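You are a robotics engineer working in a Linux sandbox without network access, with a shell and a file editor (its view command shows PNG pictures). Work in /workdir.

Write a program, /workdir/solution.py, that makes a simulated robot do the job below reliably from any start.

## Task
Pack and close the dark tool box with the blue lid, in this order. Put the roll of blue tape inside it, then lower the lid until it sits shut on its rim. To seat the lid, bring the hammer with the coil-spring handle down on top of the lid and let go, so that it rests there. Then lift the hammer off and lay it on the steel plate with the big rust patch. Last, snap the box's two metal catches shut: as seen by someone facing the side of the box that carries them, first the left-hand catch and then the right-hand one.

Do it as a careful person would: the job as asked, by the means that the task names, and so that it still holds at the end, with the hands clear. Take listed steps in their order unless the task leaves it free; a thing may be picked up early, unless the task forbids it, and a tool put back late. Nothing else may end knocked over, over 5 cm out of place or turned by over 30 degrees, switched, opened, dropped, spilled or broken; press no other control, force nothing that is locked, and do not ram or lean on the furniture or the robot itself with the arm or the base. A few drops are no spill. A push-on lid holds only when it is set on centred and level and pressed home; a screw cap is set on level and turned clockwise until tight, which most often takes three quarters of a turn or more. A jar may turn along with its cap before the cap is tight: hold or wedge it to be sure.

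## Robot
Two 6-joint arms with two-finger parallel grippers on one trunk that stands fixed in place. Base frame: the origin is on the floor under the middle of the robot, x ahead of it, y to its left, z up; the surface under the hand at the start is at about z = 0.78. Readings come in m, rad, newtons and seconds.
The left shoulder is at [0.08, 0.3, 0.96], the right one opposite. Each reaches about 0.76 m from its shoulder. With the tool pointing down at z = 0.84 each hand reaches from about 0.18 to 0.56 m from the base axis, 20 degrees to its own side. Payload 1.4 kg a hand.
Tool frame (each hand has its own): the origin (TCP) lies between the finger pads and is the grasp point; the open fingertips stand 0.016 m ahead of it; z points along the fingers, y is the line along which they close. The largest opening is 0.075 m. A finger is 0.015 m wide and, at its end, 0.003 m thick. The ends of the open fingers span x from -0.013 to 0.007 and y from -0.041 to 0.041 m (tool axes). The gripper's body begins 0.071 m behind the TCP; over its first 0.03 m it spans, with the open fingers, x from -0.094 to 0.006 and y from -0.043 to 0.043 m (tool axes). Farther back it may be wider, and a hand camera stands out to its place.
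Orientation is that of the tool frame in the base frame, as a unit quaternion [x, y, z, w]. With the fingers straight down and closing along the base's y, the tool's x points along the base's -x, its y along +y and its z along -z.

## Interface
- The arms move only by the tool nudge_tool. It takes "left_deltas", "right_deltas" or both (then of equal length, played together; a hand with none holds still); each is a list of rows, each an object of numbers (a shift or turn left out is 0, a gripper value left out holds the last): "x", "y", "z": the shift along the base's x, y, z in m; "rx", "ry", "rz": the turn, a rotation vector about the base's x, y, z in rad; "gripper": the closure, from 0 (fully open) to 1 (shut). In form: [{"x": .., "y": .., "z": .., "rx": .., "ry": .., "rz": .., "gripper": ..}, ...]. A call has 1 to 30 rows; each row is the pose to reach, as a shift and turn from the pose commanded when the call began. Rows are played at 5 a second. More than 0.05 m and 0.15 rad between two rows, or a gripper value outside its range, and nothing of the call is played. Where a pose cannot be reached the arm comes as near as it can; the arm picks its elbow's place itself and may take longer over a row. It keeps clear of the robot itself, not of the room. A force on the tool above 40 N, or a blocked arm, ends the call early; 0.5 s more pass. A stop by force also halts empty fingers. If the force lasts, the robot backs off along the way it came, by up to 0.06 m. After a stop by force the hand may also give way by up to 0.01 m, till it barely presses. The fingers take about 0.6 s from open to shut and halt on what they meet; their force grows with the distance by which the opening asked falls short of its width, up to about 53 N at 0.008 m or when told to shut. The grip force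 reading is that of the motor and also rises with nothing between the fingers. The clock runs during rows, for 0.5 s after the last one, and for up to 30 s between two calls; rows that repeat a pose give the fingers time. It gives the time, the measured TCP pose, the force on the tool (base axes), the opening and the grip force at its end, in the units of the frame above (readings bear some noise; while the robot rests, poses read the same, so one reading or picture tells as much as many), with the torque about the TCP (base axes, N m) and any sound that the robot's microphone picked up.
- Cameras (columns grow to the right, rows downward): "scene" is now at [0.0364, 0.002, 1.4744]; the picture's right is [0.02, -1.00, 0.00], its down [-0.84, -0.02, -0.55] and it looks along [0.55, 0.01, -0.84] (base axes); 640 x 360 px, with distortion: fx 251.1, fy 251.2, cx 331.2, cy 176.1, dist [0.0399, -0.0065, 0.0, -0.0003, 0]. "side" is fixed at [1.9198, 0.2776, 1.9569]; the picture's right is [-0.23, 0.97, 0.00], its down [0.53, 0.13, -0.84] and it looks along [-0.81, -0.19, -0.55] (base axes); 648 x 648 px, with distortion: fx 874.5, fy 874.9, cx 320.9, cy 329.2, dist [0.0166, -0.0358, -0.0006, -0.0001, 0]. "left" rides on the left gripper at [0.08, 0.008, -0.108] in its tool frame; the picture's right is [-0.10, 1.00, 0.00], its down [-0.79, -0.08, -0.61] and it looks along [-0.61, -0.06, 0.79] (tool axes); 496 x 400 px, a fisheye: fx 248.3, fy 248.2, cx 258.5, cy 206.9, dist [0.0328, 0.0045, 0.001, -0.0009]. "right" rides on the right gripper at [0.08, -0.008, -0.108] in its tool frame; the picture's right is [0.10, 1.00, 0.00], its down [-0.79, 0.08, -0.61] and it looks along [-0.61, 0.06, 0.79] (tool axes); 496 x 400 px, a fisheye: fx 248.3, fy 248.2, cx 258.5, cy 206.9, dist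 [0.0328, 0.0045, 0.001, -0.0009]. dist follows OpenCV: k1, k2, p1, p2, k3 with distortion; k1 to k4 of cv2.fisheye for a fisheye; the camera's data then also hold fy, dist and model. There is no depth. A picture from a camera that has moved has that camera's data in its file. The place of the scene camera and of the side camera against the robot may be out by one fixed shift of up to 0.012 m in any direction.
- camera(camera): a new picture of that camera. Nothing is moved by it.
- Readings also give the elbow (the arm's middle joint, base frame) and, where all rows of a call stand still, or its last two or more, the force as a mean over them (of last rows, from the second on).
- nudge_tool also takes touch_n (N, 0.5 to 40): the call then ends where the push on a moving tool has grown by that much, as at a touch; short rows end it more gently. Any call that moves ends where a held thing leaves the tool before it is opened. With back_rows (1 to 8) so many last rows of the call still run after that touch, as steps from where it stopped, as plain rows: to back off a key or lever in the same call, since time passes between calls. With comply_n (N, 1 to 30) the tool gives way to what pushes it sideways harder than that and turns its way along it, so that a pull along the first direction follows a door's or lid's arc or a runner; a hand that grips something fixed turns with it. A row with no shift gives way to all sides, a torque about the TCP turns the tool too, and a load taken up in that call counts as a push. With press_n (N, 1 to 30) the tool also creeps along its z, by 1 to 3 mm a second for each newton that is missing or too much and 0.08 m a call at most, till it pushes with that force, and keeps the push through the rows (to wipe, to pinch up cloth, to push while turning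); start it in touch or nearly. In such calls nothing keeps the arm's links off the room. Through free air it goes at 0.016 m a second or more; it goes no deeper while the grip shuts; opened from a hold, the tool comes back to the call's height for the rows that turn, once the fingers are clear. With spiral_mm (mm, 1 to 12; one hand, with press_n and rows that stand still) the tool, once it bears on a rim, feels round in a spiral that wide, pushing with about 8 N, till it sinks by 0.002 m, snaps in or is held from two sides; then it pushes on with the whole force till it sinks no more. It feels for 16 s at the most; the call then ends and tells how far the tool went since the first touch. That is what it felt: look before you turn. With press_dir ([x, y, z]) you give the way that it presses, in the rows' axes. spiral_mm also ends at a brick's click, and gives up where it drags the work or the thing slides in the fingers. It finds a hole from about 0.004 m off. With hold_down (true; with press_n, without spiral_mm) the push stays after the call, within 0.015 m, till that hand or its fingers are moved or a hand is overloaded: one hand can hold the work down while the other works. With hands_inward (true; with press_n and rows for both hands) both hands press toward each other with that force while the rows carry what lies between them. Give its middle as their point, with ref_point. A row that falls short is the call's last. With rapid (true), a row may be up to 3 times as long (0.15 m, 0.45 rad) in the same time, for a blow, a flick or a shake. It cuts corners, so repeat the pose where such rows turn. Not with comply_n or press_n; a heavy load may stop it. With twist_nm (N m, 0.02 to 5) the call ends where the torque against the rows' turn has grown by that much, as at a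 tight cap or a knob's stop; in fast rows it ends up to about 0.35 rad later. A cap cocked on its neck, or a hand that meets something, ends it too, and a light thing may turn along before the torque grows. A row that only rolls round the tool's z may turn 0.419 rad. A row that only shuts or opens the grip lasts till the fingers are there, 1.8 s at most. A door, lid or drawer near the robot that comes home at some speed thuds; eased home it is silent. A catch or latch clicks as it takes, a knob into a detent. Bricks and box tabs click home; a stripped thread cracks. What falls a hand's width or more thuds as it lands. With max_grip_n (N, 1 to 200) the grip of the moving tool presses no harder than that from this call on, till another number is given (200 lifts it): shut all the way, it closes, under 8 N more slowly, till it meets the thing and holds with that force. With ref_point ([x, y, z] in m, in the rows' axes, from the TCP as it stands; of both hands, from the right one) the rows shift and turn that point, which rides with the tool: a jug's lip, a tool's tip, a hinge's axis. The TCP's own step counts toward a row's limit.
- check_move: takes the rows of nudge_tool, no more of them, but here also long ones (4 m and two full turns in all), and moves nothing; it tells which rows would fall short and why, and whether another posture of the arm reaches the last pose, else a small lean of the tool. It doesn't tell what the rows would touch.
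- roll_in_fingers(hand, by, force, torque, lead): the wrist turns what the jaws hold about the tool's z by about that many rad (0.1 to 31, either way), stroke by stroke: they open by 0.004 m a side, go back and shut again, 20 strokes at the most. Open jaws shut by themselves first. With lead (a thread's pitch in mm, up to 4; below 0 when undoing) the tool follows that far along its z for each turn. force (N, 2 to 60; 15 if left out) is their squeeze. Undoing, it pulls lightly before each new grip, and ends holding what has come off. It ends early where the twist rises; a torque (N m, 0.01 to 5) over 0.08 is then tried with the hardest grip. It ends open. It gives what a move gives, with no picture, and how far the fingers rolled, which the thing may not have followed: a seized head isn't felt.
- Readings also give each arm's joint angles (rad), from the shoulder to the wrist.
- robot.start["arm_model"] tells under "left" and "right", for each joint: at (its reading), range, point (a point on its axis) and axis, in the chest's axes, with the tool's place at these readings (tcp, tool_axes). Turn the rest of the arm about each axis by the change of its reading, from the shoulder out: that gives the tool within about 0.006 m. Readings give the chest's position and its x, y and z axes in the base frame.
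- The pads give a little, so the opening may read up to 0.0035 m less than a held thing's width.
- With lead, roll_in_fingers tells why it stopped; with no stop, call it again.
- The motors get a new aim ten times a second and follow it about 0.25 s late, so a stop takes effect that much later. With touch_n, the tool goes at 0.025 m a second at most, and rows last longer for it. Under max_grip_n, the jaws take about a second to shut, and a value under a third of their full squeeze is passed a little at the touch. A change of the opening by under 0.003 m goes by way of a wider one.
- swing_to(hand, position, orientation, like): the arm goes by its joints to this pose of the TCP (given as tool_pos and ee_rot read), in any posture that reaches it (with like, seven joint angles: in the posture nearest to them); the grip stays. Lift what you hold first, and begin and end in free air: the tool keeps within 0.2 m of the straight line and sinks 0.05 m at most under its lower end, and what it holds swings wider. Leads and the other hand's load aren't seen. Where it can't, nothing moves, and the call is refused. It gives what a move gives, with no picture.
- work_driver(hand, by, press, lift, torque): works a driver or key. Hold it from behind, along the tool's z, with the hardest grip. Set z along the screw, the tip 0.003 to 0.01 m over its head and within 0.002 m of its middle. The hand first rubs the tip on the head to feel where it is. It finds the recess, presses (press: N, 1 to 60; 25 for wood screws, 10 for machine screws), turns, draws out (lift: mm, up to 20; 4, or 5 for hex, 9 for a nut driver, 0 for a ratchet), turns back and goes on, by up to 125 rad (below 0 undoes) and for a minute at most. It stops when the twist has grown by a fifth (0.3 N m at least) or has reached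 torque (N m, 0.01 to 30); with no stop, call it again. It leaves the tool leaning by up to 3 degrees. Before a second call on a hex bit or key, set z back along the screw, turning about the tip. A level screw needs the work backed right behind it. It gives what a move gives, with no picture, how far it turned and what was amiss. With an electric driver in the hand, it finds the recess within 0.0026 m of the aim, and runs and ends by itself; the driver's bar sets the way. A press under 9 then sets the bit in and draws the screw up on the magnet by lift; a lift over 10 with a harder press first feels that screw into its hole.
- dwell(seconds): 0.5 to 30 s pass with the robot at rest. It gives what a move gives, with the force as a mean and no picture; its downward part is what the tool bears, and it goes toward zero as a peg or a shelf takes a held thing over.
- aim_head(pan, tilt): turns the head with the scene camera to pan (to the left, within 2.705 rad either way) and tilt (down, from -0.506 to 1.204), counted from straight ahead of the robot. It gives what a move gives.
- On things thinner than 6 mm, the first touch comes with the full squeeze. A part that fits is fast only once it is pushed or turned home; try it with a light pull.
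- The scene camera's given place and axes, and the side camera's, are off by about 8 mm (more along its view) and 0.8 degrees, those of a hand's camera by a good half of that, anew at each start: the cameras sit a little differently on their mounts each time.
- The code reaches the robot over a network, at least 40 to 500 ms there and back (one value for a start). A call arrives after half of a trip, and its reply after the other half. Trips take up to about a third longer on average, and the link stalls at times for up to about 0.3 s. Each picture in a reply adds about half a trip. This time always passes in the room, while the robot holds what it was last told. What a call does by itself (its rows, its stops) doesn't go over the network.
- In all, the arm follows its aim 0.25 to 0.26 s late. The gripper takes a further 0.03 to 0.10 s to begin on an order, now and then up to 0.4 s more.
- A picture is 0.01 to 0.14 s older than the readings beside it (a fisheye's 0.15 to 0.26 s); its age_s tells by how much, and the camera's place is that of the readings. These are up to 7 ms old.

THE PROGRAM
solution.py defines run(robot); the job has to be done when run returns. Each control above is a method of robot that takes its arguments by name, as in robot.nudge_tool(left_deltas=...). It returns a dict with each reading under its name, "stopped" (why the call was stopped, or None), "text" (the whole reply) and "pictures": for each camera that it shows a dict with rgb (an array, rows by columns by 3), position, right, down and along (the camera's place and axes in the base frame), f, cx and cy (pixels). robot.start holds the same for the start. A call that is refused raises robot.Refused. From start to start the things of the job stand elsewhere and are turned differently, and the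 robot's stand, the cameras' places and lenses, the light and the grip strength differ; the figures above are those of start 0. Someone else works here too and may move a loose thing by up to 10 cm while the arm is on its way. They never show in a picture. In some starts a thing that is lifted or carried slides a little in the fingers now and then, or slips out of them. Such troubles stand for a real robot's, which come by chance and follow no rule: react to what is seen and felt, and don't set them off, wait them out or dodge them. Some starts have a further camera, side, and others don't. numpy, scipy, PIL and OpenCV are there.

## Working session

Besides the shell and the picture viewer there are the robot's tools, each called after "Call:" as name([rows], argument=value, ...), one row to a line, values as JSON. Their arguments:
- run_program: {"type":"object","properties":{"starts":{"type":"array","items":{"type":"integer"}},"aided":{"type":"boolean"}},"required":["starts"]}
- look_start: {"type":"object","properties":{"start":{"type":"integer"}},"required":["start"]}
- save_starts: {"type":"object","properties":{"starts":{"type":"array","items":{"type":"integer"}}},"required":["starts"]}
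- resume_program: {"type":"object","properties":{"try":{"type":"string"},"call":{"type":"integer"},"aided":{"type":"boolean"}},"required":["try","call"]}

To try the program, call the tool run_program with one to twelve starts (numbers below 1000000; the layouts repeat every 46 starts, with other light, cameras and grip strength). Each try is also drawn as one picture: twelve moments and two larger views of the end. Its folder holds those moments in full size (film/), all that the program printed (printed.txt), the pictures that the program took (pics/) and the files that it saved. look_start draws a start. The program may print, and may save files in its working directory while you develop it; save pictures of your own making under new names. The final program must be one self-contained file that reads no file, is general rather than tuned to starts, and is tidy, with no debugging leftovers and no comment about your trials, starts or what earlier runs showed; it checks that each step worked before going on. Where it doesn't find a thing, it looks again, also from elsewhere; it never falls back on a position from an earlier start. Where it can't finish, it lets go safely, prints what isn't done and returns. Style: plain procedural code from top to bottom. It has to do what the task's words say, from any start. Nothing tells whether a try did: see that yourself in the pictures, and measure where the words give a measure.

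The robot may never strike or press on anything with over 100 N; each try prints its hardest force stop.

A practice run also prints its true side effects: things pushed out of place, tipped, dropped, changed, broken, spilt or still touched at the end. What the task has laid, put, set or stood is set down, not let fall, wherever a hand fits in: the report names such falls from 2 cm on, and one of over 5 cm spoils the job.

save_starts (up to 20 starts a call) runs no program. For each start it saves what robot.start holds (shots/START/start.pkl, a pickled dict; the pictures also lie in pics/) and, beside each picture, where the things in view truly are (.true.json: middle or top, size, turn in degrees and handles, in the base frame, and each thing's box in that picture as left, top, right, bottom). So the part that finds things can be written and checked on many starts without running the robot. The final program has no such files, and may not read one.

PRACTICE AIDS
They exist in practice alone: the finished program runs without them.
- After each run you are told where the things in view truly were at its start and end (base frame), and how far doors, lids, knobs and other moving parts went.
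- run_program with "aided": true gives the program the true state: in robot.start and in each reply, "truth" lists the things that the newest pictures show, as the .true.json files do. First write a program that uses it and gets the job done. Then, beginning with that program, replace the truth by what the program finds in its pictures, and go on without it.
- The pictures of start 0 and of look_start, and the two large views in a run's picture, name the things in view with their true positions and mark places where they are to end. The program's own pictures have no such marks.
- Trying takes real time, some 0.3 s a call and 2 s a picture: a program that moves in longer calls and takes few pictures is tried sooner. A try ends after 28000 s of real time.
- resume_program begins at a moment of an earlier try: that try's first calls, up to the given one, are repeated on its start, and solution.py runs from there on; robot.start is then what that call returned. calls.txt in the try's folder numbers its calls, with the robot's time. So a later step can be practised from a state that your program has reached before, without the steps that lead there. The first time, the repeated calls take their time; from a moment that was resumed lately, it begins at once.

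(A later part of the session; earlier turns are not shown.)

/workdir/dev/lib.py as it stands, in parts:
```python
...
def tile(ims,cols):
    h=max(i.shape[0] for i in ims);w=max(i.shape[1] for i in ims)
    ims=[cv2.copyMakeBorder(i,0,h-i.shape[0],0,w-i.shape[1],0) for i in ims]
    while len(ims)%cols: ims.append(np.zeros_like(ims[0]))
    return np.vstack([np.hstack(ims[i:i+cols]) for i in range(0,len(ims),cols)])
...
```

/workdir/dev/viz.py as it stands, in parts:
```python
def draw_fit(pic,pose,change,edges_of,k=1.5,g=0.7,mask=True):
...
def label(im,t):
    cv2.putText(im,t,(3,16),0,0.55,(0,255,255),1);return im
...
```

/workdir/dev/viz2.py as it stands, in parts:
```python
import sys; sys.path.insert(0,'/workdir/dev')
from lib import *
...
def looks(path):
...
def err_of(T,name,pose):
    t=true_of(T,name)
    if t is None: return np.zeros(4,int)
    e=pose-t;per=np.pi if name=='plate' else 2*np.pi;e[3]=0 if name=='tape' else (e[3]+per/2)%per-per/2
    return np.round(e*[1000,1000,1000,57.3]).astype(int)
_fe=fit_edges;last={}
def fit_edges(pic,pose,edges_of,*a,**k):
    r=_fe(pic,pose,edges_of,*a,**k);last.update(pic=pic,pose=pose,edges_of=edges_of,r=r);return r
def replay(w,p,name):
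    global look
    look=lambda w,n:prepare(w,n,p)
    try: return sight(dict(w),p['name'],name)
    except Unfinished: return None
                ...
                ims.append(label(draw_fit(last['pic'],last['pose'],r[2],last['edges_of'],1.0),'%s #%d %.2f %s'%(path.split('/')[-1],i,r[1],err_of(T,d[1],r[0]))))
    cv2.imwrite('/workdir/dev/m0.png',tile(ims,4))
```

View /workdir/runs/011_start19/film.png

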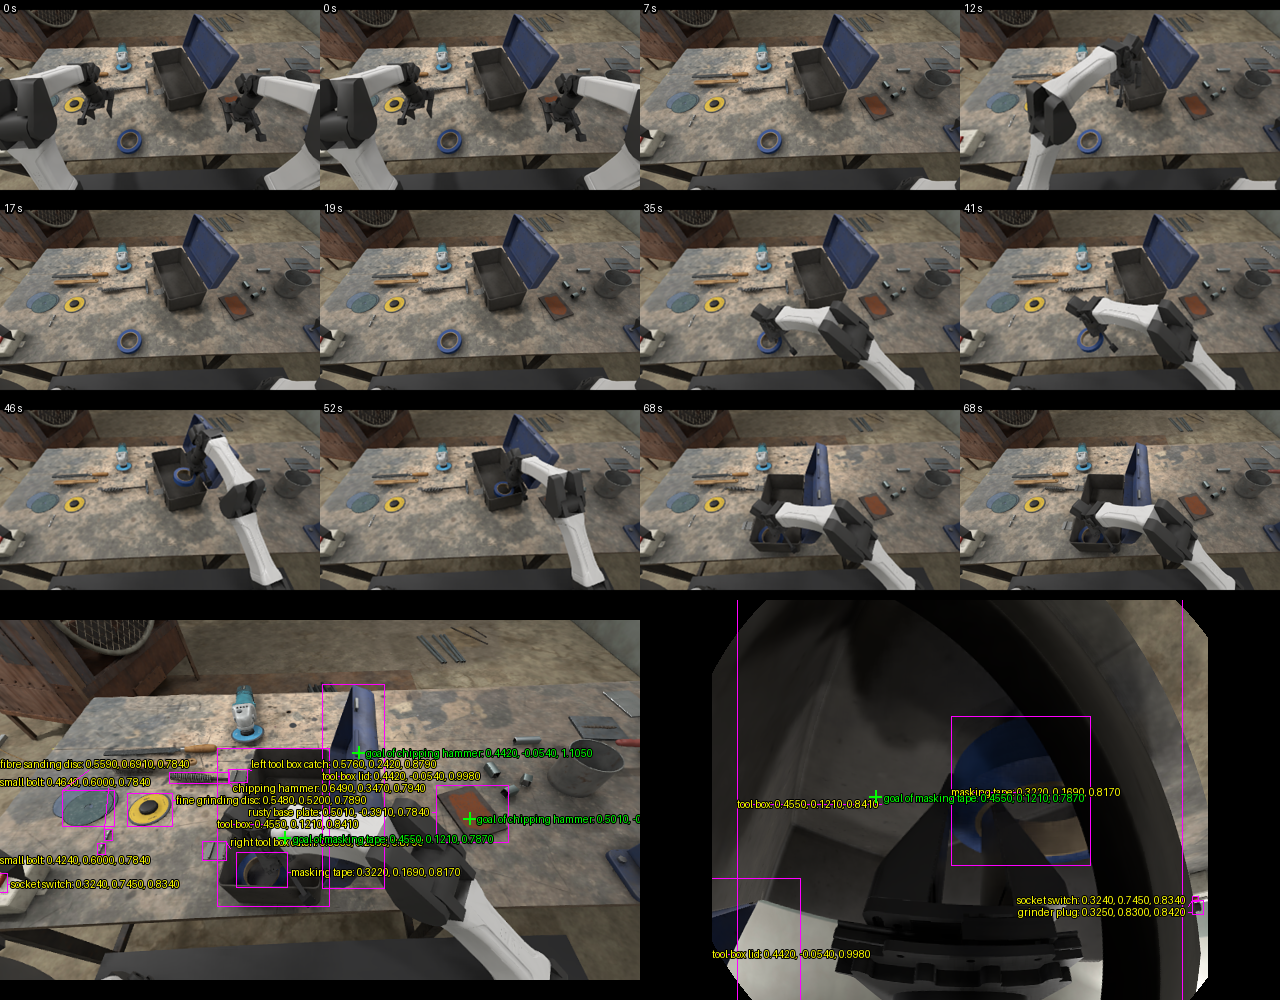

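```bash
cd /workdir && for s in 0 3 40 36 2 16; do echo "== $s"; grep -v "^Done\|File\|~~\|    [a-z]\|find_box\|press 3 moved \[.\{0,10\}0.\]" runs/011_start$s/dev.txt | awk '/plan_seating/{f=1} f' | head -26 | cut -c1-150; done
```

```text
== 0
   plan_seating 5s 1.82 left hold [ 0.001 -0.001  0.017] [ 0.596  0.178 -0.783] place [-0.144  0.043  0.177  5.107]
   #54 t131 sight left hammer [0.89] err [ 21 -10 -12   0] 
   #56 t133 sight left hammer [0.8] err [ 23 -10  -7   0] 
   #58 t139 press 3 moved [ -0.   0. -10.] z 0.8030 F [1.8, -0.4, 7.6]
   #61 t142 shut left 0.008
   #65 t150 sight left box [0.81] err [ 8 -4  1  0] lid 0.00
   #67 t157 press 7 moved [  1.  -3. -16.] z 0.9829 F [3.7, -2.5, 5.3]
   #70 t160 sight left hammer [0.81] err [  8 -31  -8   1] 
   #73 t165 find hammer [0.69, 0.88, 0.86] err [ 18 -14   1  -4] 
   #74 t165 find plate [0.93] err [12 -8  0 -1] 
   plan_laying 2s 0.30 right hold [ 0.04  -0.002  0.018] [-0.465  0.23  -0.855] place [0.035 0.008 0.008 3.368]
   #77 t184 sight right hammer [0.88] err [ -7  17 -12   0] 
Trouble, trying to lay the hammer on the plate: the hammer has moved
   #79  row 4 (row 4: joint 4 at its end (1 is at the shoulder); short by 0.015 m and 0.0 rad)
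   #82 t193 find hammer [0.71, 0.89, 0.7] err [ 1 27  1  0] 
   #83 t193 find plate [0.93, 0.93] err [12 -8  0 -1] 
   plan_laying 2s 0.33 right hold [ 0.04  -0.002  0.018] [-0.468  0.252 -0.847] place [0.035 0.008 0.008 3.371]
   #86 t209 sight right hammer [0.83] err [-13  21  -6   2] 
   #88 t212 sight right hammer [0.62] err [-12  31  -5   1] 
   #90 t217 press 3 moved [-1.  0. -6.] z 0.9874 F [4.8, 1.1, 5.3]
Trouble, trying to lay the hammer on the plate: the fingers didn't get down beside the hammer
   #95 t226 find hammer [0.7, 0.89, 0.71] err [ 1 25  1  0] 
   #96 t226 find plate [0.93, 0.93] err [12 -8  0 -1] 
   plan_laying 2s 0.32 right hold [ 0.04  -0.002  0.018] [-0.466  0.249 -0.849] place [0.035 0.008 0.008 3.371]
   #99 t247 sight right hammer [0.78] err [-12  22 -10   1] 
   #101 t250 sight right hammer [0.57] err [-14  32  -4   1] 
== 3
   plan_seating 6s 0.60 left hold [ 0.043 -0.002  0.017] [-0.561  0.245 -0.791] place [-0.045  0.072  0.177  3.286]
   #52 t124 sight left hammer [0.91] err [15  2 -5 -1] 
   #54 t126 sight left hammer [0.62] err [22 -1 -9 -3] 
   #57 t132 press 3 moved [ 4.  1. -8.] z 0.8013 F [-1.0, 0.4, 5.9]
   #60 t136 shut left 0.0083
   #64 t143 sight left box [0.7] err [-6  5 -3 -1] lid 0.00
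   #67 t150 press 7 moved [  6.  -5. -20.] z 0.9718 F [5.2, -3.9, 2.3]
   #70 t154 sight left hammer [0.77] err [29 18 -7 -5] 
   #73 t158 find hammer [0.79, 1.0, 1.0] err [12 10 -3 -1] 
   #74 t158 find plate [0.92] err [-1  7  0 -1] 
   plan_laying 2s 0.29 right hold [0.041 0.    0.017] [-0.583 -0.085 -0.808] place [-0.03  -0.02   0.008  0.581]
   #77 t177 sight right hammer [0.38] err [45 13  3  2] 
     (truth used)
   #79 t179 sight right hammer [0.63] err [10 -6 -4 -1] 
   #81 t184 press 3 moved [  2.   1. -20.] z 0.9717 F [4.4, 3.2, 3.8]
   #84 t188 shut right 0.0082
   #88 t195 sight right plate [0.0] FAILED 
     (truth used)
Trouble, trying to lay the hammer on the plate: the plate has moved
   #91 t204 press 7 moved [  5.   3. -26.] z 0.9713 F [5.0, 3.1, 3.0]
   #98 t213 find hammer [0.79, 1.0, 1.0] err [ 9  9  0 -5] 
   #99 t213 find plate [0.92, 0.91] err [ 1  9  0 -1] 
   plan_laying 2s 0.32 right hold [0.042 0.    0.017] [-0.578 -0.082 -0.812] place [-0.028 -0.023  0.008  0.696]
   #102 t234 sight right hammer [0.34] FAILED 
     (truth used)
   #104 t237 sight right hammer [0.69] err [13 -8 -6  0] 
== 40
   plan_seating 5s 2.64 left hold [ 0.001 -0.003  0.018] [ 0.58   0.358 -0.731] place [-0.126  0.043  0.177  4.322]
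   #53 t123 sight left hammer [0.88] err [ 9 12 -6 -2] 
   #55 t125 sight left hammer [0.8] err [12 17 -3 -1] 
   #57 t130 press 3 moved [  0.  -1. -19.] z 0.7980 F [-1.4, 0.2, 4.6]
   #60 t134 shut left 0.0084
   #64 t143 sight left box [0.42] err [18 14  0 -1] lid 0.00
   #66 t148 press 7 moved [  7.  -7. -32.] z 0.9724 F [4.8, -4.8, -1.5]
   #70 t153 sight left hammer [0.6] err [  2 -22 -21  -2] 
   #73 t159 find hammer [0.64, 0.87, 0.59] err [ 7 16  0 -4] 
   #74 t159 find plate [0.91] err [ 4 15  0 -2] 
   plan_laying 1s 0.27 right hold [ 0.038 -0.002  0.018] [-0.198  0.249 -0.948] place [ 0.036 -0.006  0.008  2.982]
   #77 t173 sight right hammer [0.65] err [-6 21 -5  0] 
   #79 t175 sight right hammer [0.73] err [-5 14 -8  2] 
   #82 t181 press 3 moved [ 1. -0. -1.] z 0.9867 F [-1.3, -0.2, 1.7]
Trouble, trying to lay the hammer on the plate: the fingers didn't get down beside the hammer
   #87 t187 find hammer [0.63, 0.86, 0.85] err [ 5 17  0  0] 
   #88 t187 find plate [0.91, 0.91] err [ 4 15  0 -2] 
   plan_laying 1s 0.29 right hold [ 0.038 -0.002  0.018] [-0.157  0.277 -0.948] place [ 0.036 -0.005  0.008  3.   ]
   #91 t201 sight right hammer [0.44] err [-1 18  2  1] 
   #93 t203 sight right hammer [0.6] err [ 0  8 -8  3] 
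   #95 t208 press 3 moved [-0.  0. -2.] z 0.9871 F [4.8, 0.1, 5.6]
Trouble, trying to lay the hammer on the plate: the fingers didn't get down beside the hammer
   #100 t214 find hammer [0.64, 0.88, 0.85] err [ 7 16  0 -4] 
   #101 t214 find plate [0.91, 0.91] err [ 4 15  0 -2] 
   plan_laying 1s 0.27 right hold [ 0.038 -0.002  0.018] [-0.2    0.249 -0.948] place [ 0.036 -0.006  0.008  2.981]
   #104 t231 sight right hammer [0.61] err [-4  7 -8 -1] 
== 36
   plan_seating 5s 1.80 left hold [0.046 0.004 0.018] [-0.609 -0.428 -0.668] place [-0.159 -0.039  0.177  1.11 ]
   #51 t134 sight left hammer [0.88] err [ 12 -15   0  -1] 
   #53 t136 sight left hammer [0.81] err [  6 -18   0  -1] 
   #55 t141 press 3 moved [ 0. -1. -7.] z 0.8130 F [-1.7, 2.0, 6.7]
   #58 t145 shut left 0.0082
   #62 t153 sight left box [0.0] FAILED lid 0.00
     (truth used)
   #64 t159 press 7 moved [ 3. -1. -2.] z 1.0003 F [7.1, -9.1, 3.3]
Trouble, trying to rest the hammer on the lid: the hammer didn't get down
   #67 t169 press 7 moved [ 11.  -3. -14.] z 0.8079 F [-1.8, 1.0, 4.7]
   #75 t182 find hammer [1.0, 0.56, 1.0] err [17 -6  0  0] 
   plan_seating 3s 1.86 left hold [0.047 0.004 0.018] [-0.609 -0.425 -0.67 ] place [-0.161 -0.042  0.177  1.17 ]
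   #78 t200 sight left hammer [0.85] err [ 11 -16  -1  -2] 
   #80 t202 sight left hammer [0.82] err [  7 -19   1  -1] 
   #82 t208 press 3 moved [ 0. -1. -8.] z 0.8128 F [-4.2, 1.1, 6.9]
   #85 t211 shut left 0.0079
   #89 t220 sight left box [0.0] FAILED lid 0.00
     (truth used)
   #91 t225 press 7 moved [ 3. -0. -4.] z 1.0003 F [3.9, -5.8, 2.7]
Trouble, trying to rest the hammer on the lid: the hammer didn't get down
   #94 t236 press 7 moved [  8.  -5. -14.] z 0.8075 F [-3.1, 0.5, 5.0]
   #102 t250 find hammer [1.0, 0.6, 1.0] err [20 -5  0  5] 
   plan_seating 4s 1.81 left hold [0.049 0.004 0.017] [-0.638 -0.434 -0.636] place [-0.161 -0.042  0.177  1.156]
   #105 t270 sight left hammer [0.91] err [ 14 -15   2   0] 
   #107 t272 sight left hammer [0.84] err [  5 -21  -1  -1] 
Trouble, trying to rest the hammer on the lid: the fingers didn't get down beside the hammer
== 2
   plan_seating 5s 1.27 left hold [0.036 0.004 0.019] [ 0.075 -0.489 -0.869] place [-0.162 -0.043  0.177  1.18 ]
   #53 t136 sight left hammer [0.91] err [-17  -7   2   3] 
   #55 t139 sight left hammer [0.85] err [-18  -1   4   5] 
   #57 t144 press 3 moved [  1.   1. -17.] z 0.8059 F [-1.2, -0.5, 4.1]
   #59 t147 press 3 moved [ 0. -0. -2.] z 0.8017 F [1.0, 0.8, 4.8]
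   #60 t148 shut left 0.0082
   #64 t156 sight left box [0.75] err [-2  2  7  1] lid 0.00
   #67 t164 press 7 moved [  4.  -4. -15.] z 0.9876 F [5.8, -5.6, 2.9]
   #70 t167 sight left hammer [0.79] err [  0 -15   6   5] 
   #73 t173 find hammer [0.63, 0.99, 0.95] err [-29 -14   7   4] 
   #74 t173 find plate [0.94] err [-21   3   0   2] 
   plan_laying 1s 0.17 right hold [0.032 0.    0.017] [ 0.506 -0.073 -0.859] place [-0.036  0.002  0.008 -0.044]
   #77 t189 sight right hammer [0.62] err [-13 -24   7   4] 
   #79 t191 sight right hammer [0.75] err [ -9 -12   4  -1] 
   #81 t196 press 3 moved [  2.   1. -24.] z 0.9754 F [4.1, 1.6, 5.3]
   #83 t199 press 3 moved [-0.  0. -1.] z 0.9741 F [3.8, 0.0, 7.8]
   #84 t200 shut right 0.0083
   #88 t208 sight right plate [0.94] err [-11   6   0   0] 
   #91 t216 press 7 moved [  3.  -1. -29.] z 0.8026 F [-0.6, -0.4, 4.3]
   #94 t220 sight right hammer [0.74] err [-5 -1  4  0] 
   plan_catch 2s 1.22 [ 0.    -0.012 -0.765  0.11   1.466  0.    -0.008  0.004]
   #96 t228 shut left 0.0
   #98 t235 sight left box [0.84] err [-8  3  2  0] lid 0.00
Trouble, trying to snap the left catch: the left catch hasn't taken
   plan_catch 1s 0.73 [ 0.    -0.01  -0.767  0.13   1.447 -0.032 -0.004  0.003]
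   #113 t268 shut left 0.0
== 16
   plan_seating 4s 1.01 left hold [ 0.045 -0.002  0.017] [-0.608  0.317 -0.728] place [-0.044  0.08   0.177  3.14 ]
   #52 t127 sight left hammer [0.96] err [-6 -4 -2 -1] 
   #54 t129 sight left hammer [0.57] err [ -3 -21  -5   0] 
   #58 t136 press 3 moved [  6.  -1. -10.] z 0.8031 F [2.3, 0.9, 3.6]
   #61 t139 shut left 0.0079
   #65 t148 sight left box [0.65] err [-11  -9   8   1] lid 0.00
   #68 t154 press 7 moved [  4.  -6. -18.] z 0.9893 F [3.7, -7.4, 1.5]
   #71 t157 sight left hammer [0.75] err [ 49 -14  -3   1] 
     (truth used)
   #74 t162 find hammer [0.58, 0.8, 0.8] err [-27   4   0   1] 
   #77 t172 find plate [0.8, 0.82] err [-32  -1   0  17] 
   plan_laying 1s 0.84 right hold [0.039 0.    0.017] [-0.333 -0.065 -0.941] place [ 0.036 -0.001  0.008  3.11 ]
   #80 t178 sight right hammer [0.7] err [ 0  0 -3  4] 
   #82 t180 sight right hammer [0.7] err [  8   1 -14   5] 
Trouble, trying to lay the hammer on the plate: the hammer has moved
   #88 t187 find hammer [0.6, 0.79, 0.82] err [-20   6   0   1] 
   #89 t187 find plate [0.8, 0.78] err [-24   2   0  17] 
   plan_laying 2s 0.99 right hold [0.04  0.    0.017] [-0.368 -0.069 -0.927] place [ 0.036 -0.001  0.008  3.112]
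   #92 t201 sight right hammer [0.7] err [ 1  1 -2  3] 
   #94 t203 sight right hammer [0.71] err [ 8 -2  2  2] 
   #96 t208 press 3 moved [  1.  -1. -24.] z 0.9746 F [0.9, 0.8, 6.0]
   #99 t211 shut right 0.0083
   #103 t218 sight right plate [0.78] err [-19  -9   1  14] 
   #105 t224 press 7 moved [  1.  -1. -26.] z 0.8043 F [-2.0, 0.5, 6.3]
   #108 t227 sight right hammer [0.8] err [29 11 -3  2] 
   plan_catch 1s 0.15 [ 0.    -0.    -1.49   0.275  1.571 -0.004 -0.001 -0.002]
```

```bash
cd /workdir && cat > dev/pick.py <<'E'
"pick.py scale cols run:index,index ... : sightings with their fits"
import sys; sys.path.insert(0,'/workdir/dev')
from viz2 import *
k=float(sys.argv[1]);ims=[]
for a in sys.argv[3:]:
    run,ids=a.split(':');ids=[int(i) for i in ids.split(',')]
    for i,d,w,p,T in looks('/workdir/runs/'+run):
        if i in ids:
            if d and d[0]=='sight':
                replay(w,p,d[1]);r=last['r'];im=draw_fit(last['pic'],last['pose'],r[2],last['edges_of'],1.0);t='%.2f %s'%(r[1],err_of(T,d[1],r[0]))
            else: im=np.clip(255*(p['rgb'][:,:,::-1]/255.)**.7,0,255).astype(np.uint8);t=''
            ims.append(label(cv2.resize(im[:330] if im.shape[0]==400 else im,None,fx=k,fy=k,interpolation=cv2.INTER_AREA),'%s #%d %s'%(run.split('start')[1],i,t)))
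cv2.imwrite('/workdir/dev/m0.png',tile(ims,int(sys.argv[2])))
E
python3 dev/pick.py 0.8 4 011_start0:86,88 011_start3:77,88 011_start40:64,79,93 011_start36:53,62 011_start29:116 011_start16:71,103
```

```text
(no output)
```

View /workdir/dev/m0.png

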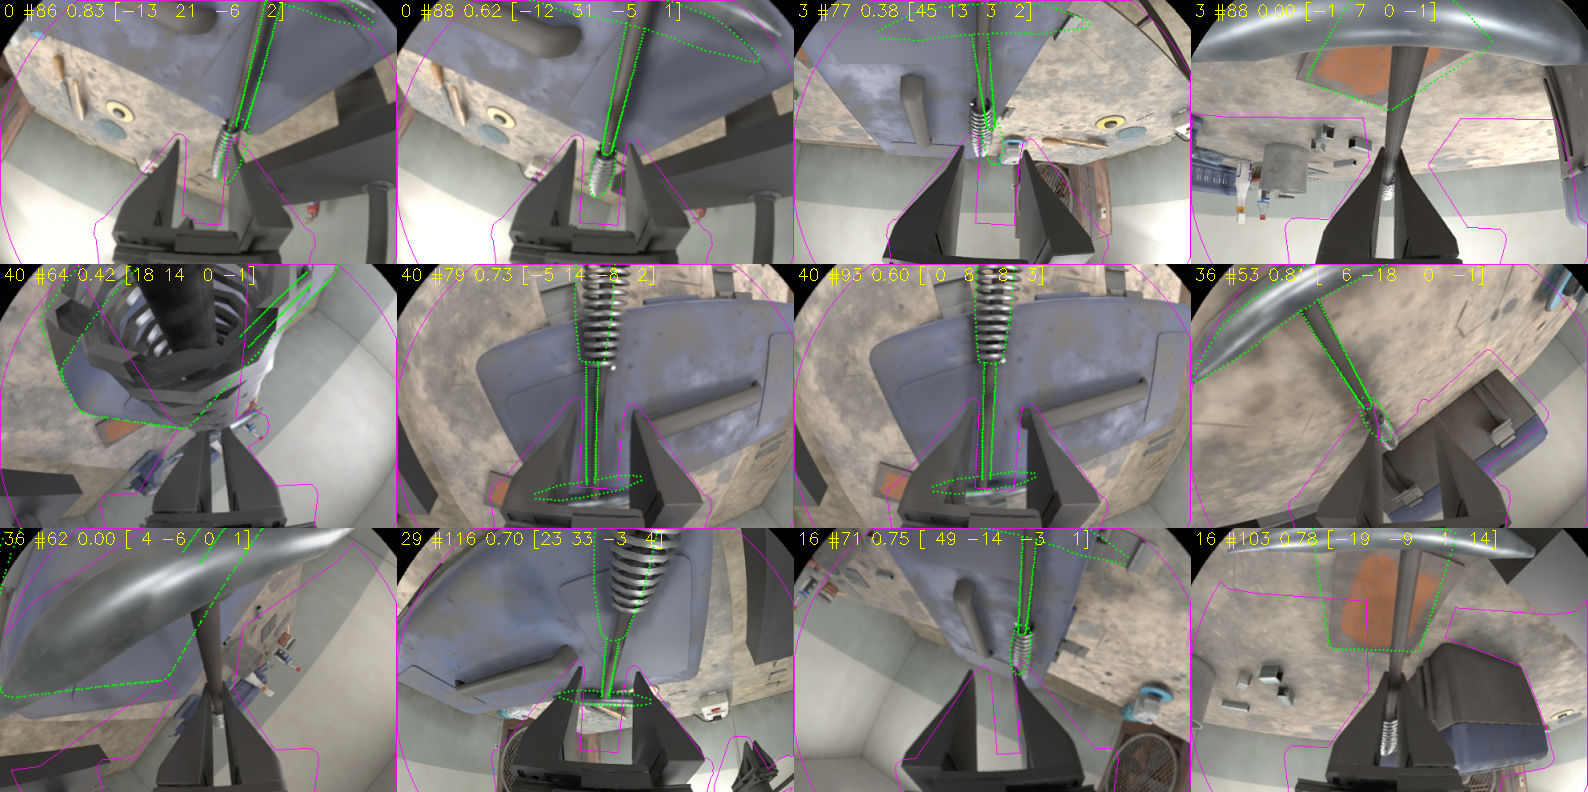

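```bash
cd /workdir; ls; ls dev dev/src; wc -l dev/src/*; cat dev/src/10_head.py dev/src/20_arm.py dev/src/30_pictures.py
```

```text
__pycache__
dev
pics
runs
shots
solution.py
start0
dev:
build.sh
cheat.py
devwrap.py
ed.py
exp1.py
exp2.py
exp3.py
exp_common.py
lib.py
m0.png
m1.png
mont.py
par.sh
pick.py
showlog.py
src
summ.py
t_all.py
t_arm.py
t_box.py
t_c.py
t_find.py
t_geo.py
t_h.py
t_lid.py
t_p.py
t_p2.py
t_sp.py
t_v.py
viz.py
viz2.py

dev/src:
10_head.py
20_arm.py
30_pictures.py
35_things.py
50_motion.py
60_plans.py
70_finding.py
80_steps.py
  142 dev/src/10_head.py
   98 dev/src/20_arm.py
  166 dev/src/30_pictures.py
  240 dev/src/35_things.py
  186 dev/src/50_motion.py
  195 dev/src/60_plans.py
   75 dev/src/70_finding.py
  187 dev/src/80_steps.py
 1289 total
"""Pack the tool box, shut its lid, seat the lid with the hammer, lay the hammer on the rusty plate, snap the catches.

A thing's pose is (x, y, z, yaw) in the base frame, z being the height of what it stands on. The box's own x runs along
its length, away from the robot, and its y points to the side with the catches. All that is known of the room is kept
in one dict, `w`.
"""
import itertools

import cv2
import numpy as np
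from scipy.spatial import ConvexHull
from scipy.spatial.transform import Rotation

# The things of the job, in m and rad.
BENCH = 0.78
CLUTTER_TOP = BENCH + 0.05
BOX_HALF = np.array([0.199, 0.102])
BOX_HEIGHT = 0.123
BOX_FLOOR = 0.004
HINGE = np.array([0.0, -0.106, 0.124])
LID_OPEN, LID_AJAR = np.radians([105, 84])
LID_HEIGHT, LID_BEVEL = 0.054, 0.006
BAR = np.array([0.0, 0.106, 0.069])               # middle of the lid's carrying bar, from the hinge
BAR_HALF = np.array([0.07, 0.011])
CATCH_PIVOTS = {"left": np.array([0.112, 0.111, 0.102]), "right": np.array([-0.112, 0.111, 0.102])}
CATCH_LENGTH, CATCH_WIDTH = 0.046, 0.04
TAPE_OUTER, TAPE_CORE, TAPE_INNER, TAPE_HEIGHT = 0.056, 0.041, 0.038, 0.025
HEAD_AT, HEAD_HALF, HEAD_RADIUS = 0.133, 0.066, 0.009    # along the hammer from its middle, towards the head
COIL_FROM, COIL_TO, COIL_RADIUS = -0.142, -0.008, 0.0145
SHAFT_RADIUS, SHAFT_HEIGHT, HAMMER_SLOPE = 0.005, 0.012, 0.03
BALANCE_AT = 0.036
PLATE_HALF, PLATE_HEIGHT = np.array([0.08, 0.06]), 0.008

# The robot.
HANDS = ("left", "right")
ARM_ROOT = {"left": np.array([0.06, 0.3, 0.96]), "right": np.array([0.06, -0.3, 0.96])}
STAND, STAND_HALF = np.array([0.04, 0, 0.85]), np.array([0.12, 0.42, 0.042])
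ROOT_OFFSET, UPPER_ARM, FOREARM, FOREARM_KINK, WRIST_LINK, PALM, CRANK = 0.02, 0.264, 0.2523, 0.24, 0.074, 0.1663, 0.044
JOINT_LOW = np.array([-2.5, -1.53, 0.0, -1.536, -1.53, -2.06])
JOINT_HIGH = np.array([2.5, 2.05, 3.05, 1.536, 1.53, 2.06])
PARKED = {"left": np.array([0.95, -0.25, 1.9, 1.05, 0, 0]), "right": np.array([-0.95, -0.25, 1.9, 1.05, 0, 0])}
FULL_OPENING = 0.075
FINGERTIP = 0.016
CAMERA = np.array([0.087, 0, -0.117])
HOLD_LOW, HOLD_HIGH = [-1, -0.3, -0.6, 0.005], [1, 0.85, 0.6, 0.07]
STANDOFF = 0.06
OPENING = {"tape": 0.05, "hammer": 0.04}          # of the fingers on their way to a thing
THICKNESS = {"tape": 0.018, "hammer": 0.009}      # as the fingers read it
CATCH_START = -0.6
FINGER_CORNERS = [(0.005, 0.001, 0.016), (-0.01, 0.001, 0.016), (0.005, 0.0, -0.07), (0.005, 0.026, -0.066),
                  (-0.09, 0.0, -0.066), (-0.09, 0.024, -0.066)]

X, Y, Z = np.eye(3)
DOWN = np.diag([-1.0, 1.0, -1.0])                 # the tool with its fingers down and its camera towards -x


class Unfinished(Exception):
    """A step can't be done."""


# ---------------------------------------------------------------- geometry

def turn(axis, angle):
    """Rotation matrices about one axis of the frame (0, 1 or 2), for any shape of angle."""
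    angle = np.asarray(angle, float)
    i, j = (axis + 1) % 3, (axis + 2) % 3
    rot = np.zeros(angle.shape + (3, 3))
    rot[..., axis, axis] = 1
    rot[..., i, i] = rot[..., j, j] = np.cos(angle)
    rot[..., j, i] = np.sin(angle)
    rot[..., i, j] = -np.sin(angle)
    return rot


def apply(rot, vector):
    return np.einsum("...ij,...j->...i", rot, vector)


def to_base(pose, point):
    """A point of a thing's own frame, in the base frame."""
    return pose[..., :3] + apply(turn(2, pose[..., 3]), point)


def within(pose, place):
    """A pose given in a thing's own frame, in the base frame."""
    return np.concatenate([to_base(pose, place[..., :3]), pose[3] + place[..., 3:]], -1)


def to_own(pose, point):
    return apply(turn(2, -pose[..., 3]), point - pose[..., :3])


def on_lid(angle, point):
    """A point of the lid (counted from the hinge), in the box's frame."""
    return HINGE + apply(turn(0, angle), point)


def length(vector):
    return np.sqrt(np.einsum("...i,...i->...", vector, vector))


def unit(vector):
    return vector / (length(vector)[..., None] + 1e-12)


def excess(value):
    return np.maximum(value, 0)


def wrap(angle):
    return (angle + np.pi) % (2 * np.pi) - np.pi


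def stack(*parts):
    return np.stack(np.broadcast_arrays(*parts), -1).astype(float)


def ring(radius, height, count=24):
    angle = np.linspace(0, 2 * np.pi, count, endpoint=False)
    return stack(radius * np.cos(angle), radius * np.sin(angle), height)


def minimise(cost, low, high, size=60, rounds=40, first=600, guess=None):
    """Differential evolution within bounds; cost maps rows of parameters to their costs. Gives the best row and cost."""
    rng = np.random.default_rng(0)
    low, high = np.asarray(low, float), np.asarray(high, float)
    rows = rng.uniform(low, high, (first, len(low)))
    if guess is not None:
        rows[0] = np.clip(guess, low, high)
    costs = np.concatenate([cost(rows[i:i + 300]) for i in range(0, first, 300)])
    keep = np.argsort(costs)[:size]
    rows, costs = rows[keep], costs[keep]
    for _ in range(rounds):
        leaders = np.argsort(costs)[rng.integers(0, max(size // 6, 2), size)]
        step = rng.uniform(0.35, 0.85, (size, 1))
        trial = rows + step * (rows[leaders] - rows + rows[rng.permutation(size)] - rows[rng.permutation(size)])
        trial = np.clip(np.where(rng.random(rows.shape) < 0.9, trial, rows), low, high)
        new = cost(trial)
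        better = new < costs
        rows[better], costs[better] = trial[better], new[better]
    return rows[costs.argmin()], costs.min()


# ---------------------------------------------------------------- the arms

def arm_frames(hand, q):
    """Places of the joints and pose of the tool for joint angles q, which are counted alike for both arms."""
    out = stack(np.cos(q[..., 0]), np.sin(q[..., 0]), 0)
    side = stack(-np.sin(q[..., 0]), np.cos(q[..., 0]), 0)

    def heading(angle):
        return np.sin(angle)[..., None] * out + np.cos(angle)[..., None] * Z

    pitch = np.cumsum(q[..., 1:4], -1)
    shoulder = ARM_ROOT[hand] + ROOT_OFFSET * out
    elbow = shoulder + UPPER_ARM * heading(pitch[..., 0])
    knuckle = elbow + FOREARM * heading(pitch[..., 1] - FOREARM_KINK)
    wrist = knuckle + WRIST_LINK * heading(pitch[..., 2])
    outer = heading(pitch[..., 2] - np.pi / 2)
    along = np.cos(q[..., 4:5]) * heading(pitch[..., 2]) + np.sin(q[..., 4:5]) * side
    rot = np.stack([-outer, np.cross(outer, along), along], -1) @ turn(2, q[..., 5])
    tcp = wrist + apply(rot, np.array([CRANK, 0, PALM]))
    return {"shoulder": shoulder, "elbow": elbow, "crest": elbow + 0.06 * heading(pitch[..., 1] - np.pi / 2),
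            "knuckle": knuckle, "wrist": wrist, "motor": wrist + 0.065 * outer, "tcp": tcp, "rot": rot}


def joint_angles(hand, tcp, rot):
    """Joint angles for poses of the tool, and the reach that the arm has to spare there (below 0: too far)."""
    wrist = tcp - apply(rot, np.array([CRANK, 0, PALM])) - ARM_ROOT[hand]
    swing = np.arctan2(wrist[..., 1], wrist[..., 0])
    local = turn(2, -swing) @ rot
    yaw = np.arcsin(np.clip(local[..., 1, 2], -1, 1))
    pitch = np.arctan2(local[..., 0, 2], local[..., 2, 2]) % (2 * np.pi)
    inner = stack(np.cos(pitch), 0, -np.sin(pitch))
    roll = np.arctan2(-np.sum(local[..., 1] * inner, -1), np.sum(local[..., 0] * inner, -1))
    out = np.hypot(wrist[..., 0], wrist[..., 1]) - ROOT_OFFSET - WRIST_LINK * np.sin(pitch)
    up = wrist[..., 2] - WRIST_LINK * np.cos(pitch)
    span = np.hypot(out, up)
    bend = np.arccos(np.clip((span ** 2 - UPPER_ARM ** 2 - FOREARM ** 2) / (2 * UPPER_ARM * FOREARM), -1, 1))
    lift = np.arctan2(out, up) - np.arctan2(FOREARM * np.sin(bend), UPPER_ARM + FOREARM * np.cos(bend))
    elbow = bend + FOREARM_KINK
    return stack(swing, lift, elbow, pitch - lift - elbow, yaw, roll), UPPER_ARM + FOREARM - span


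def finger_balls(opening):
    """The two fingers as balls (x, y, z, radius) in the tool's frame."""
    one = np.array([[-0.003, 0.001, 0.009, 0.007], [-0.008, 0.002, -0.007, 0.010], [-0.004, 0.006, -0.03, 0.011],
                    [-0.028, 0.003, -0.028, 0.009], [-0.005, 0.011, -0.058, 0.013], [-0.033, 0.011, -0.056, 0.013],
                    [-0.058, 0.010, -0.058, 0.012], [-0.086, 0.011, -0.067, 0.012]]) + [0, opening / 2, 0, 0]
    return np.vstack([one, one * [1, -1, 1, 1]])


def tool_balls(opening):
    """Fingers, the gripper's body, and the camera on its stalk."""
    plate = [[x, y, -0.086, 0.017] for x in (-0.008, -0.044, -0.08) for y in (-0.029, 0.029)]
    barrel = [[-CRANK, 0, -0.115, 0.031], [-CRANK, 0, -0.148, 0.031], [-0.086, 0, -0.112, 0.02]]
    camera = [[0.087, 0, -0.117, 0.022], [0.05, 0, -0.12, 0.012], [0.015, 0, -0.12, 0.012]]
    return np.vstack([finger_balls(opening), plate, barrel, camera])


def arm_balls(hand, q, balls):
    """Centres and radii of the whole arm as balls: first those that ride with the tool, then the links."""
    f = arm_frames(hand, q)
    tool = f["tcp"][..., None, :] + balls[:, :3] @ np.swapaxes(f["rot"], -1, -2)
    links = [f["wrist"], f["motor"], f["knuckle"], f["elbow"], f["crest"]]
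    links += [f["crest"] + k * (f["knuckle"] - f["crest"]) for k in (0.2, 0.4, 0.6, 0.8)]
    links += [f["shoulder"] + k * (f["elbow"] - f["shoulder"]) for k in (0.4, 0.6, 0.8)]
    radii = np.r_[balls[:, 3], 0.038, 0.046, 0.042, 0.046, [0.04] * 8]
    return np.concatenate([tool, np.stack(links, -2)], -2), radii


def hammer_line():
    """Ten points along the hammer's handle and five along its head."""
    return np.r_[stack(np.linspace(COIL_FROM, HEAD_AT, 10), 0, SHAFT_HEIGHT),
                 stack(HEAD_AT, np.linspace(-HEAD_HALF, HEAD_HALF, 5), HEAD_RADIUS)]


def load_balls(w, hand):
    """What a hand holds, as groups of balls in its tool's frame."""
    if w["held"] is None or w["held"][0] != hand:
        return []
    _, name, (point, rot) = w["held"]
    groups = [ring(0.045, TAPE_HEIGHT / 2, 10)] if name == "tape" else np.split(hammer_line(), [10])
    return [np.c_[(own - point) @ rot, np.full(len(own), 0.02)] for own in groups]


def tool_pose(w, hand):
    reading = w["reading"]
    return np.array(reading[hand + "_tool_pos"]), Rotation.from_quat(reading[hand + "_ee_rot"]).as_matrix()


def joints_now(w, hand):
    swing, lift, _, elbow, pitch, yaw, roll = w["reading"][hand + "_joint angles"]
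    mirror = -1 if hand == "left" else 1
    return np.array([mirror * swing, lift, elbow, pitch, mirror * (np.pi / 2 - yaw), mirror * roll])


def opening_now(w, hand):
    return w["reading"][hand + "_width"]


# ---------------------------------------------------------------- pictures

def project(pic, points):
    """Pixels of points in the base frame; what lies too far off the axis is put outside the picture."""
    local = (points - pic["position"]) @ np.stack([pic["right"], pic["down"], pic["along"]], -1)
    x, y, z = local[..., 0], local[..., 1], local[..., 2]
    k, off = pic["dist"], np.hypot(x, y) + 1e-9
    if pic["model"] == "fisheye":
        angle = np.minimum(np.arctan2(off, z), 1.7)
        sq = angle * angle
        radius = angle * (1 + sq * (k[0] + sq * (k[1] + sq * (k[2] + sq * k[3]))))
    else:
        slope = np.minimum(off / np.maximum(z, 1e-6), 2.6)
        sq = slope * slope
        radius = slope * (1 + sq * (k[0] + sq * (k[1] + sq * k[4])))
    return np.stack([pic["cx"] + pic["f"] * radius * x / off, pic["cy"] + pic["fy"] * radius * y / off], -1)


def sample(image, pixels):
    """Values of an image at pixels of any shape; 0 outside."""
    grid = pixels.reshape(-1, pixels.shape[-2], 2).astype(np.float32)
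    return cv2.remap(image, grid, None, cv2.INTER_LINEAR).reshape(pixels.shape[:-1] + image.shape[2:])


def cover(pic, mask, centres, radii):
    """Blank the hull of some balls out of a mask."""
    ray = unit(centres - pic["position"])
    across = unit(np.cross(ray, pic["down"] + 0.01))
    angle = np.linspace(0, 2 * np.pi, 10, endpoint=False)[:, None, None]
    rim = centres + radii[:, None] * (np.cos(angle) * across + np.sin(angle) * np.cross(ray, across))
    ahead = ray @ pic["along"] > 0.1
    if ahead.any():
        cv2.fillConvexPoly(mask, cv2.convexHull(project(pic, rim[:, ahead]).reshape(-1, 2).astype(np.int32)), 0)


def prepare(w, name, pic):
    """Add to a picture its cues (brightness, blueness, redness, roughness) and the mask of what the robot leaves free."""
    pic = dict(pic, name=name, position=pic["position"] + (name == "scene") * w["drift"])
    pic["pivot"] = tool_pose(w, name)[0] if name in HANDS else pic["position"]
    rgb = pic["rgb"].astype(np.float32)
    free = np.full(rgb.shape[:2], 1, np.uint8)
    if pic["model"] == "fisheye":
        rows, cols = np.indices(free.shape)
        free[np.hypot(cols - pic["cx"], rows - pic["cy"]) > 1.06 * pic["f"]] = 0
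    for hand in HANDS:
        centres, radii = arm_balls(hand, joints_now(w, hand), tool_balls(opening_now(w, hand)))
        tcp, rot = tool_pose(w, hand)
        for balls in load_balls(w, hand):
            cover(pic, free, tcp + balls[:, :3] @ rot.T, balls[:, 3])
        if hand == name:
            half = opening_now(w, hand) / 2
            finger = np.array([[x, half + y, z] for x, y, z in FINGER_CORNERS])
            body = np.array([[x, y, z] for x in (0.006, -0.09) for y in (-0.046, 0.046) for z in (-0.064, -0.16)])
            for part in (finger, finger * [1, -1, 1], body):
                cover(pic, free, tcp + part @ rot.T, np.full(len(part), 0.0045))
        else:
            for group in (range(25), range(25, 28), [23, 28, 29, 30], [30, 31, 32, 33], [31, 37, 38, 39]):
                cover(pic, free, centres[group], radii[group] + 0.008)
    if name == "scene":
        cover(pic, free, STAND + STAND_HALF * np.array(list(itertools.product((-1, 1), repeat=3))), np.full(8, 0.015))
    red, green, blue = np.log(cv2.GaussianBlur(rgb, (0, 0), 0.8) + 6).transpose(2, 0, 1)
    bright = np.log(rgb.mean(2) + 6)
    rough = cv2.GaussianBlur(np.abs(bright - cv2.medianBlur(bright, 5)), (0, 0), 1.2)
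    pic["cues"] = np.dstack([bright, blue - red, red - green, rough])
    pic["free"] = free.astype(np.float32)
    return pic


def look(w, name):
    return prepare(w, name, w["robot"].camera(camera=name)["pictures"][name])


def slab(half, rings, corner):
    """Vertices of a rounded rectangular solid; rings lists (height, inset)."""
    angles = np.radians(np.arange(0, 360, 90)[:, None] + [0, 45, 90])
    signs = np.array([[1, 1], [-1, 1], [-1, -1], [1, -1]])[:, None]
    return np.vstack([np.c_[(signs * (half - inset - corner) + corner * stack(np.cos(angles), np.sin(angles)))
                            .reshape(-1, 2), np.full(12, height)] for height, inset in rings])


def hidden(eye, points, vertices):
    """Which points lie behind a convex solid, seen from the eye."""
    planes = ConvexHull(vertices).equations
    start = planes[:, :3] @ eye + planes[:, 3] + 0.001
    rate = (points - eye) @ planes[:, :3].T
    cross = -start / np.where(np.abs(rate) < 1e-9, 1e-9, rate)
    enter = np.where(rate < 0, cross, 0).max(-1)
    leave = np.where(rate >= 0, cross, 1).min(-1)
    return enter < np.minimum(leave, 0.99)


def strew(eye, starts, ends, middle, contrast, step):
    """Points along lines, a set angle apart from the eye. Rows: point, outward direction, expected outward contrast."""
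    rows = [np.zeros((0, 9))]
    for a, b in zip(starts, ends):
        outward = unit(np.cross(a - eye, b - eye))
        outward = outward * np.sign(outward @ (a - middle))
        count = round(length(unit(a - eye) - unit(b - eye)) / step)
        points = a + (np.arange(count)[:, None] + 0.5) / max(count, 1) * (b - a)
        rows.append(np.c_[points, np.tile(np.r_[outward, contrast], (count, 1))])
    return np.vstack(rows)


def outline(eye, vertices, contrast, step):
    """Edge rows round a convex solid as the eye sees it."""
    hull = ConvexHull(vertices)
    facing = hull.equations[:, :3] @ eye + hull.equations[:, 3] > 0
    face, corner = np.nonzero(facing[:, None] & ~facing[hull.neighbors])
    starts, ends = (vertices[hull.simplices[face, (corner + k) % 3]] for k in (1, 2))
    return strew(eye, starts, ends, vertices.mean(0), contrast, step)


def visible(eye, edges, solids):
    for vertices in solids:
        edges = edges[~hidden(eye, edges[:, :3], vertices)]
    return edges


def place_in_view(pic, pose, points, change):
    """Pixels of a thing's points when its pose (x, y, yaw) and the camera's (height, turn) are changed."""
    rot = Rotation.from_rotvec(-change[:, 4:]).as_matrix()
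    origin = pose[:3] + change[:, :3] * [1, 1, -1] - pic["pivot"]
    own = points @ np.swapaxes(rot @ turn(2, pose[3] + change[:, 3]), -1, -2)
    return project(pic, own + (apply(rot, origin) + pic["pivot"])[:, None])


def fit_edges(pic, pose, edges_of, shift, twist):
    """Fit a thing's edges to a picture, letting the camera be somewhat off too.

    shift and twist tell how well the pose is known. Gives the pose, its share of edges that are met, and the change.
    From a hand's camera the pose is the one that the hand must aim for, so its height takes up the hand's own error.
    """
    lean = 0.045 if pic["name"] in HANDS else 0.01
    doubt = np.array([shift, shift, 0.006, twist, lean, lean, lean])
    change, reach, score = np.zeros(7), 2.5 * doubt, 0.0
    for blur in (7, 3.5, 1.4) if pic["name"] in HANDS else (4, 2, 1.1):
        seen = pose + change[:4] * [1, 1, -1, 1]
        eye = pic["pivot"] + Rotation.from_rotvec(change[4:]).apply(pic["position"] - pic["pivot"])
        edges = edges_of(to_own(seen, eye), 5 / pic["f"])
        here = place_in_view(pic, pose, edges[:, :3], change[None])[0]
        normal = unit(place_in_view(pic, pose, edges[:, :3] + 0.001 * edges[:, 3:6], change[None])[0] - here)
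        keep = sample(pic["free"], here) > 0.9
        if keep.sum() < 15:
            return pose, 0.0, change
        edges, normal = edges[keep], normal[keep]
        weight = cv2.GaussianBlur(pic["free"], (0, 0), blur)[..., None] + 1e-3
        smooth = cv2.GaussianBlur(pic["cues"][..., :2] * pic["free"][..., None], (0, 0), blur) / weight
        slopes = np.dstack([np.gradient(smooth, axis=1), np.gradient(smooth, axis=0)])
        slopes = (slopes * 2.5 * blur * pic["free"][..., None]).astype(np.float32)
        mix = np.c_[normal[:, :1] * edges[:, 6:8], normal[:, 1:] * edges[:, 6:8]]

        def support(changes):
            step = np.einsum("nki,ki->nk", sample(slopes, place_in_view(pic, pose, edges[:, :3], changes)), mix)
            step = np.maximum(step, -edges[:, 8] * step)
            return step / np.sqrt(step * step + 0.3 ** 2)

        def cost(changes):
            return -support(changes).sum(-1) * 150 / max(len(edges), 100) + 0.5 * np.sum((changes / doubt) ** 2, -1)

        change = minimise(cost, change - reach, change + reach, 50, 40, guess=change)[0]
        reach = np.minimum(reach, [0.015, 0.015, 0.008, 0.06, 0.04, 0.04, 0.04])
        score = float(np.mean(support(change[None]) > 0.35))
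    found = pose + change[:4] * [1, 1, -1 if pic["name"] in HANDS else 0, 1]
    return found, score, change
```

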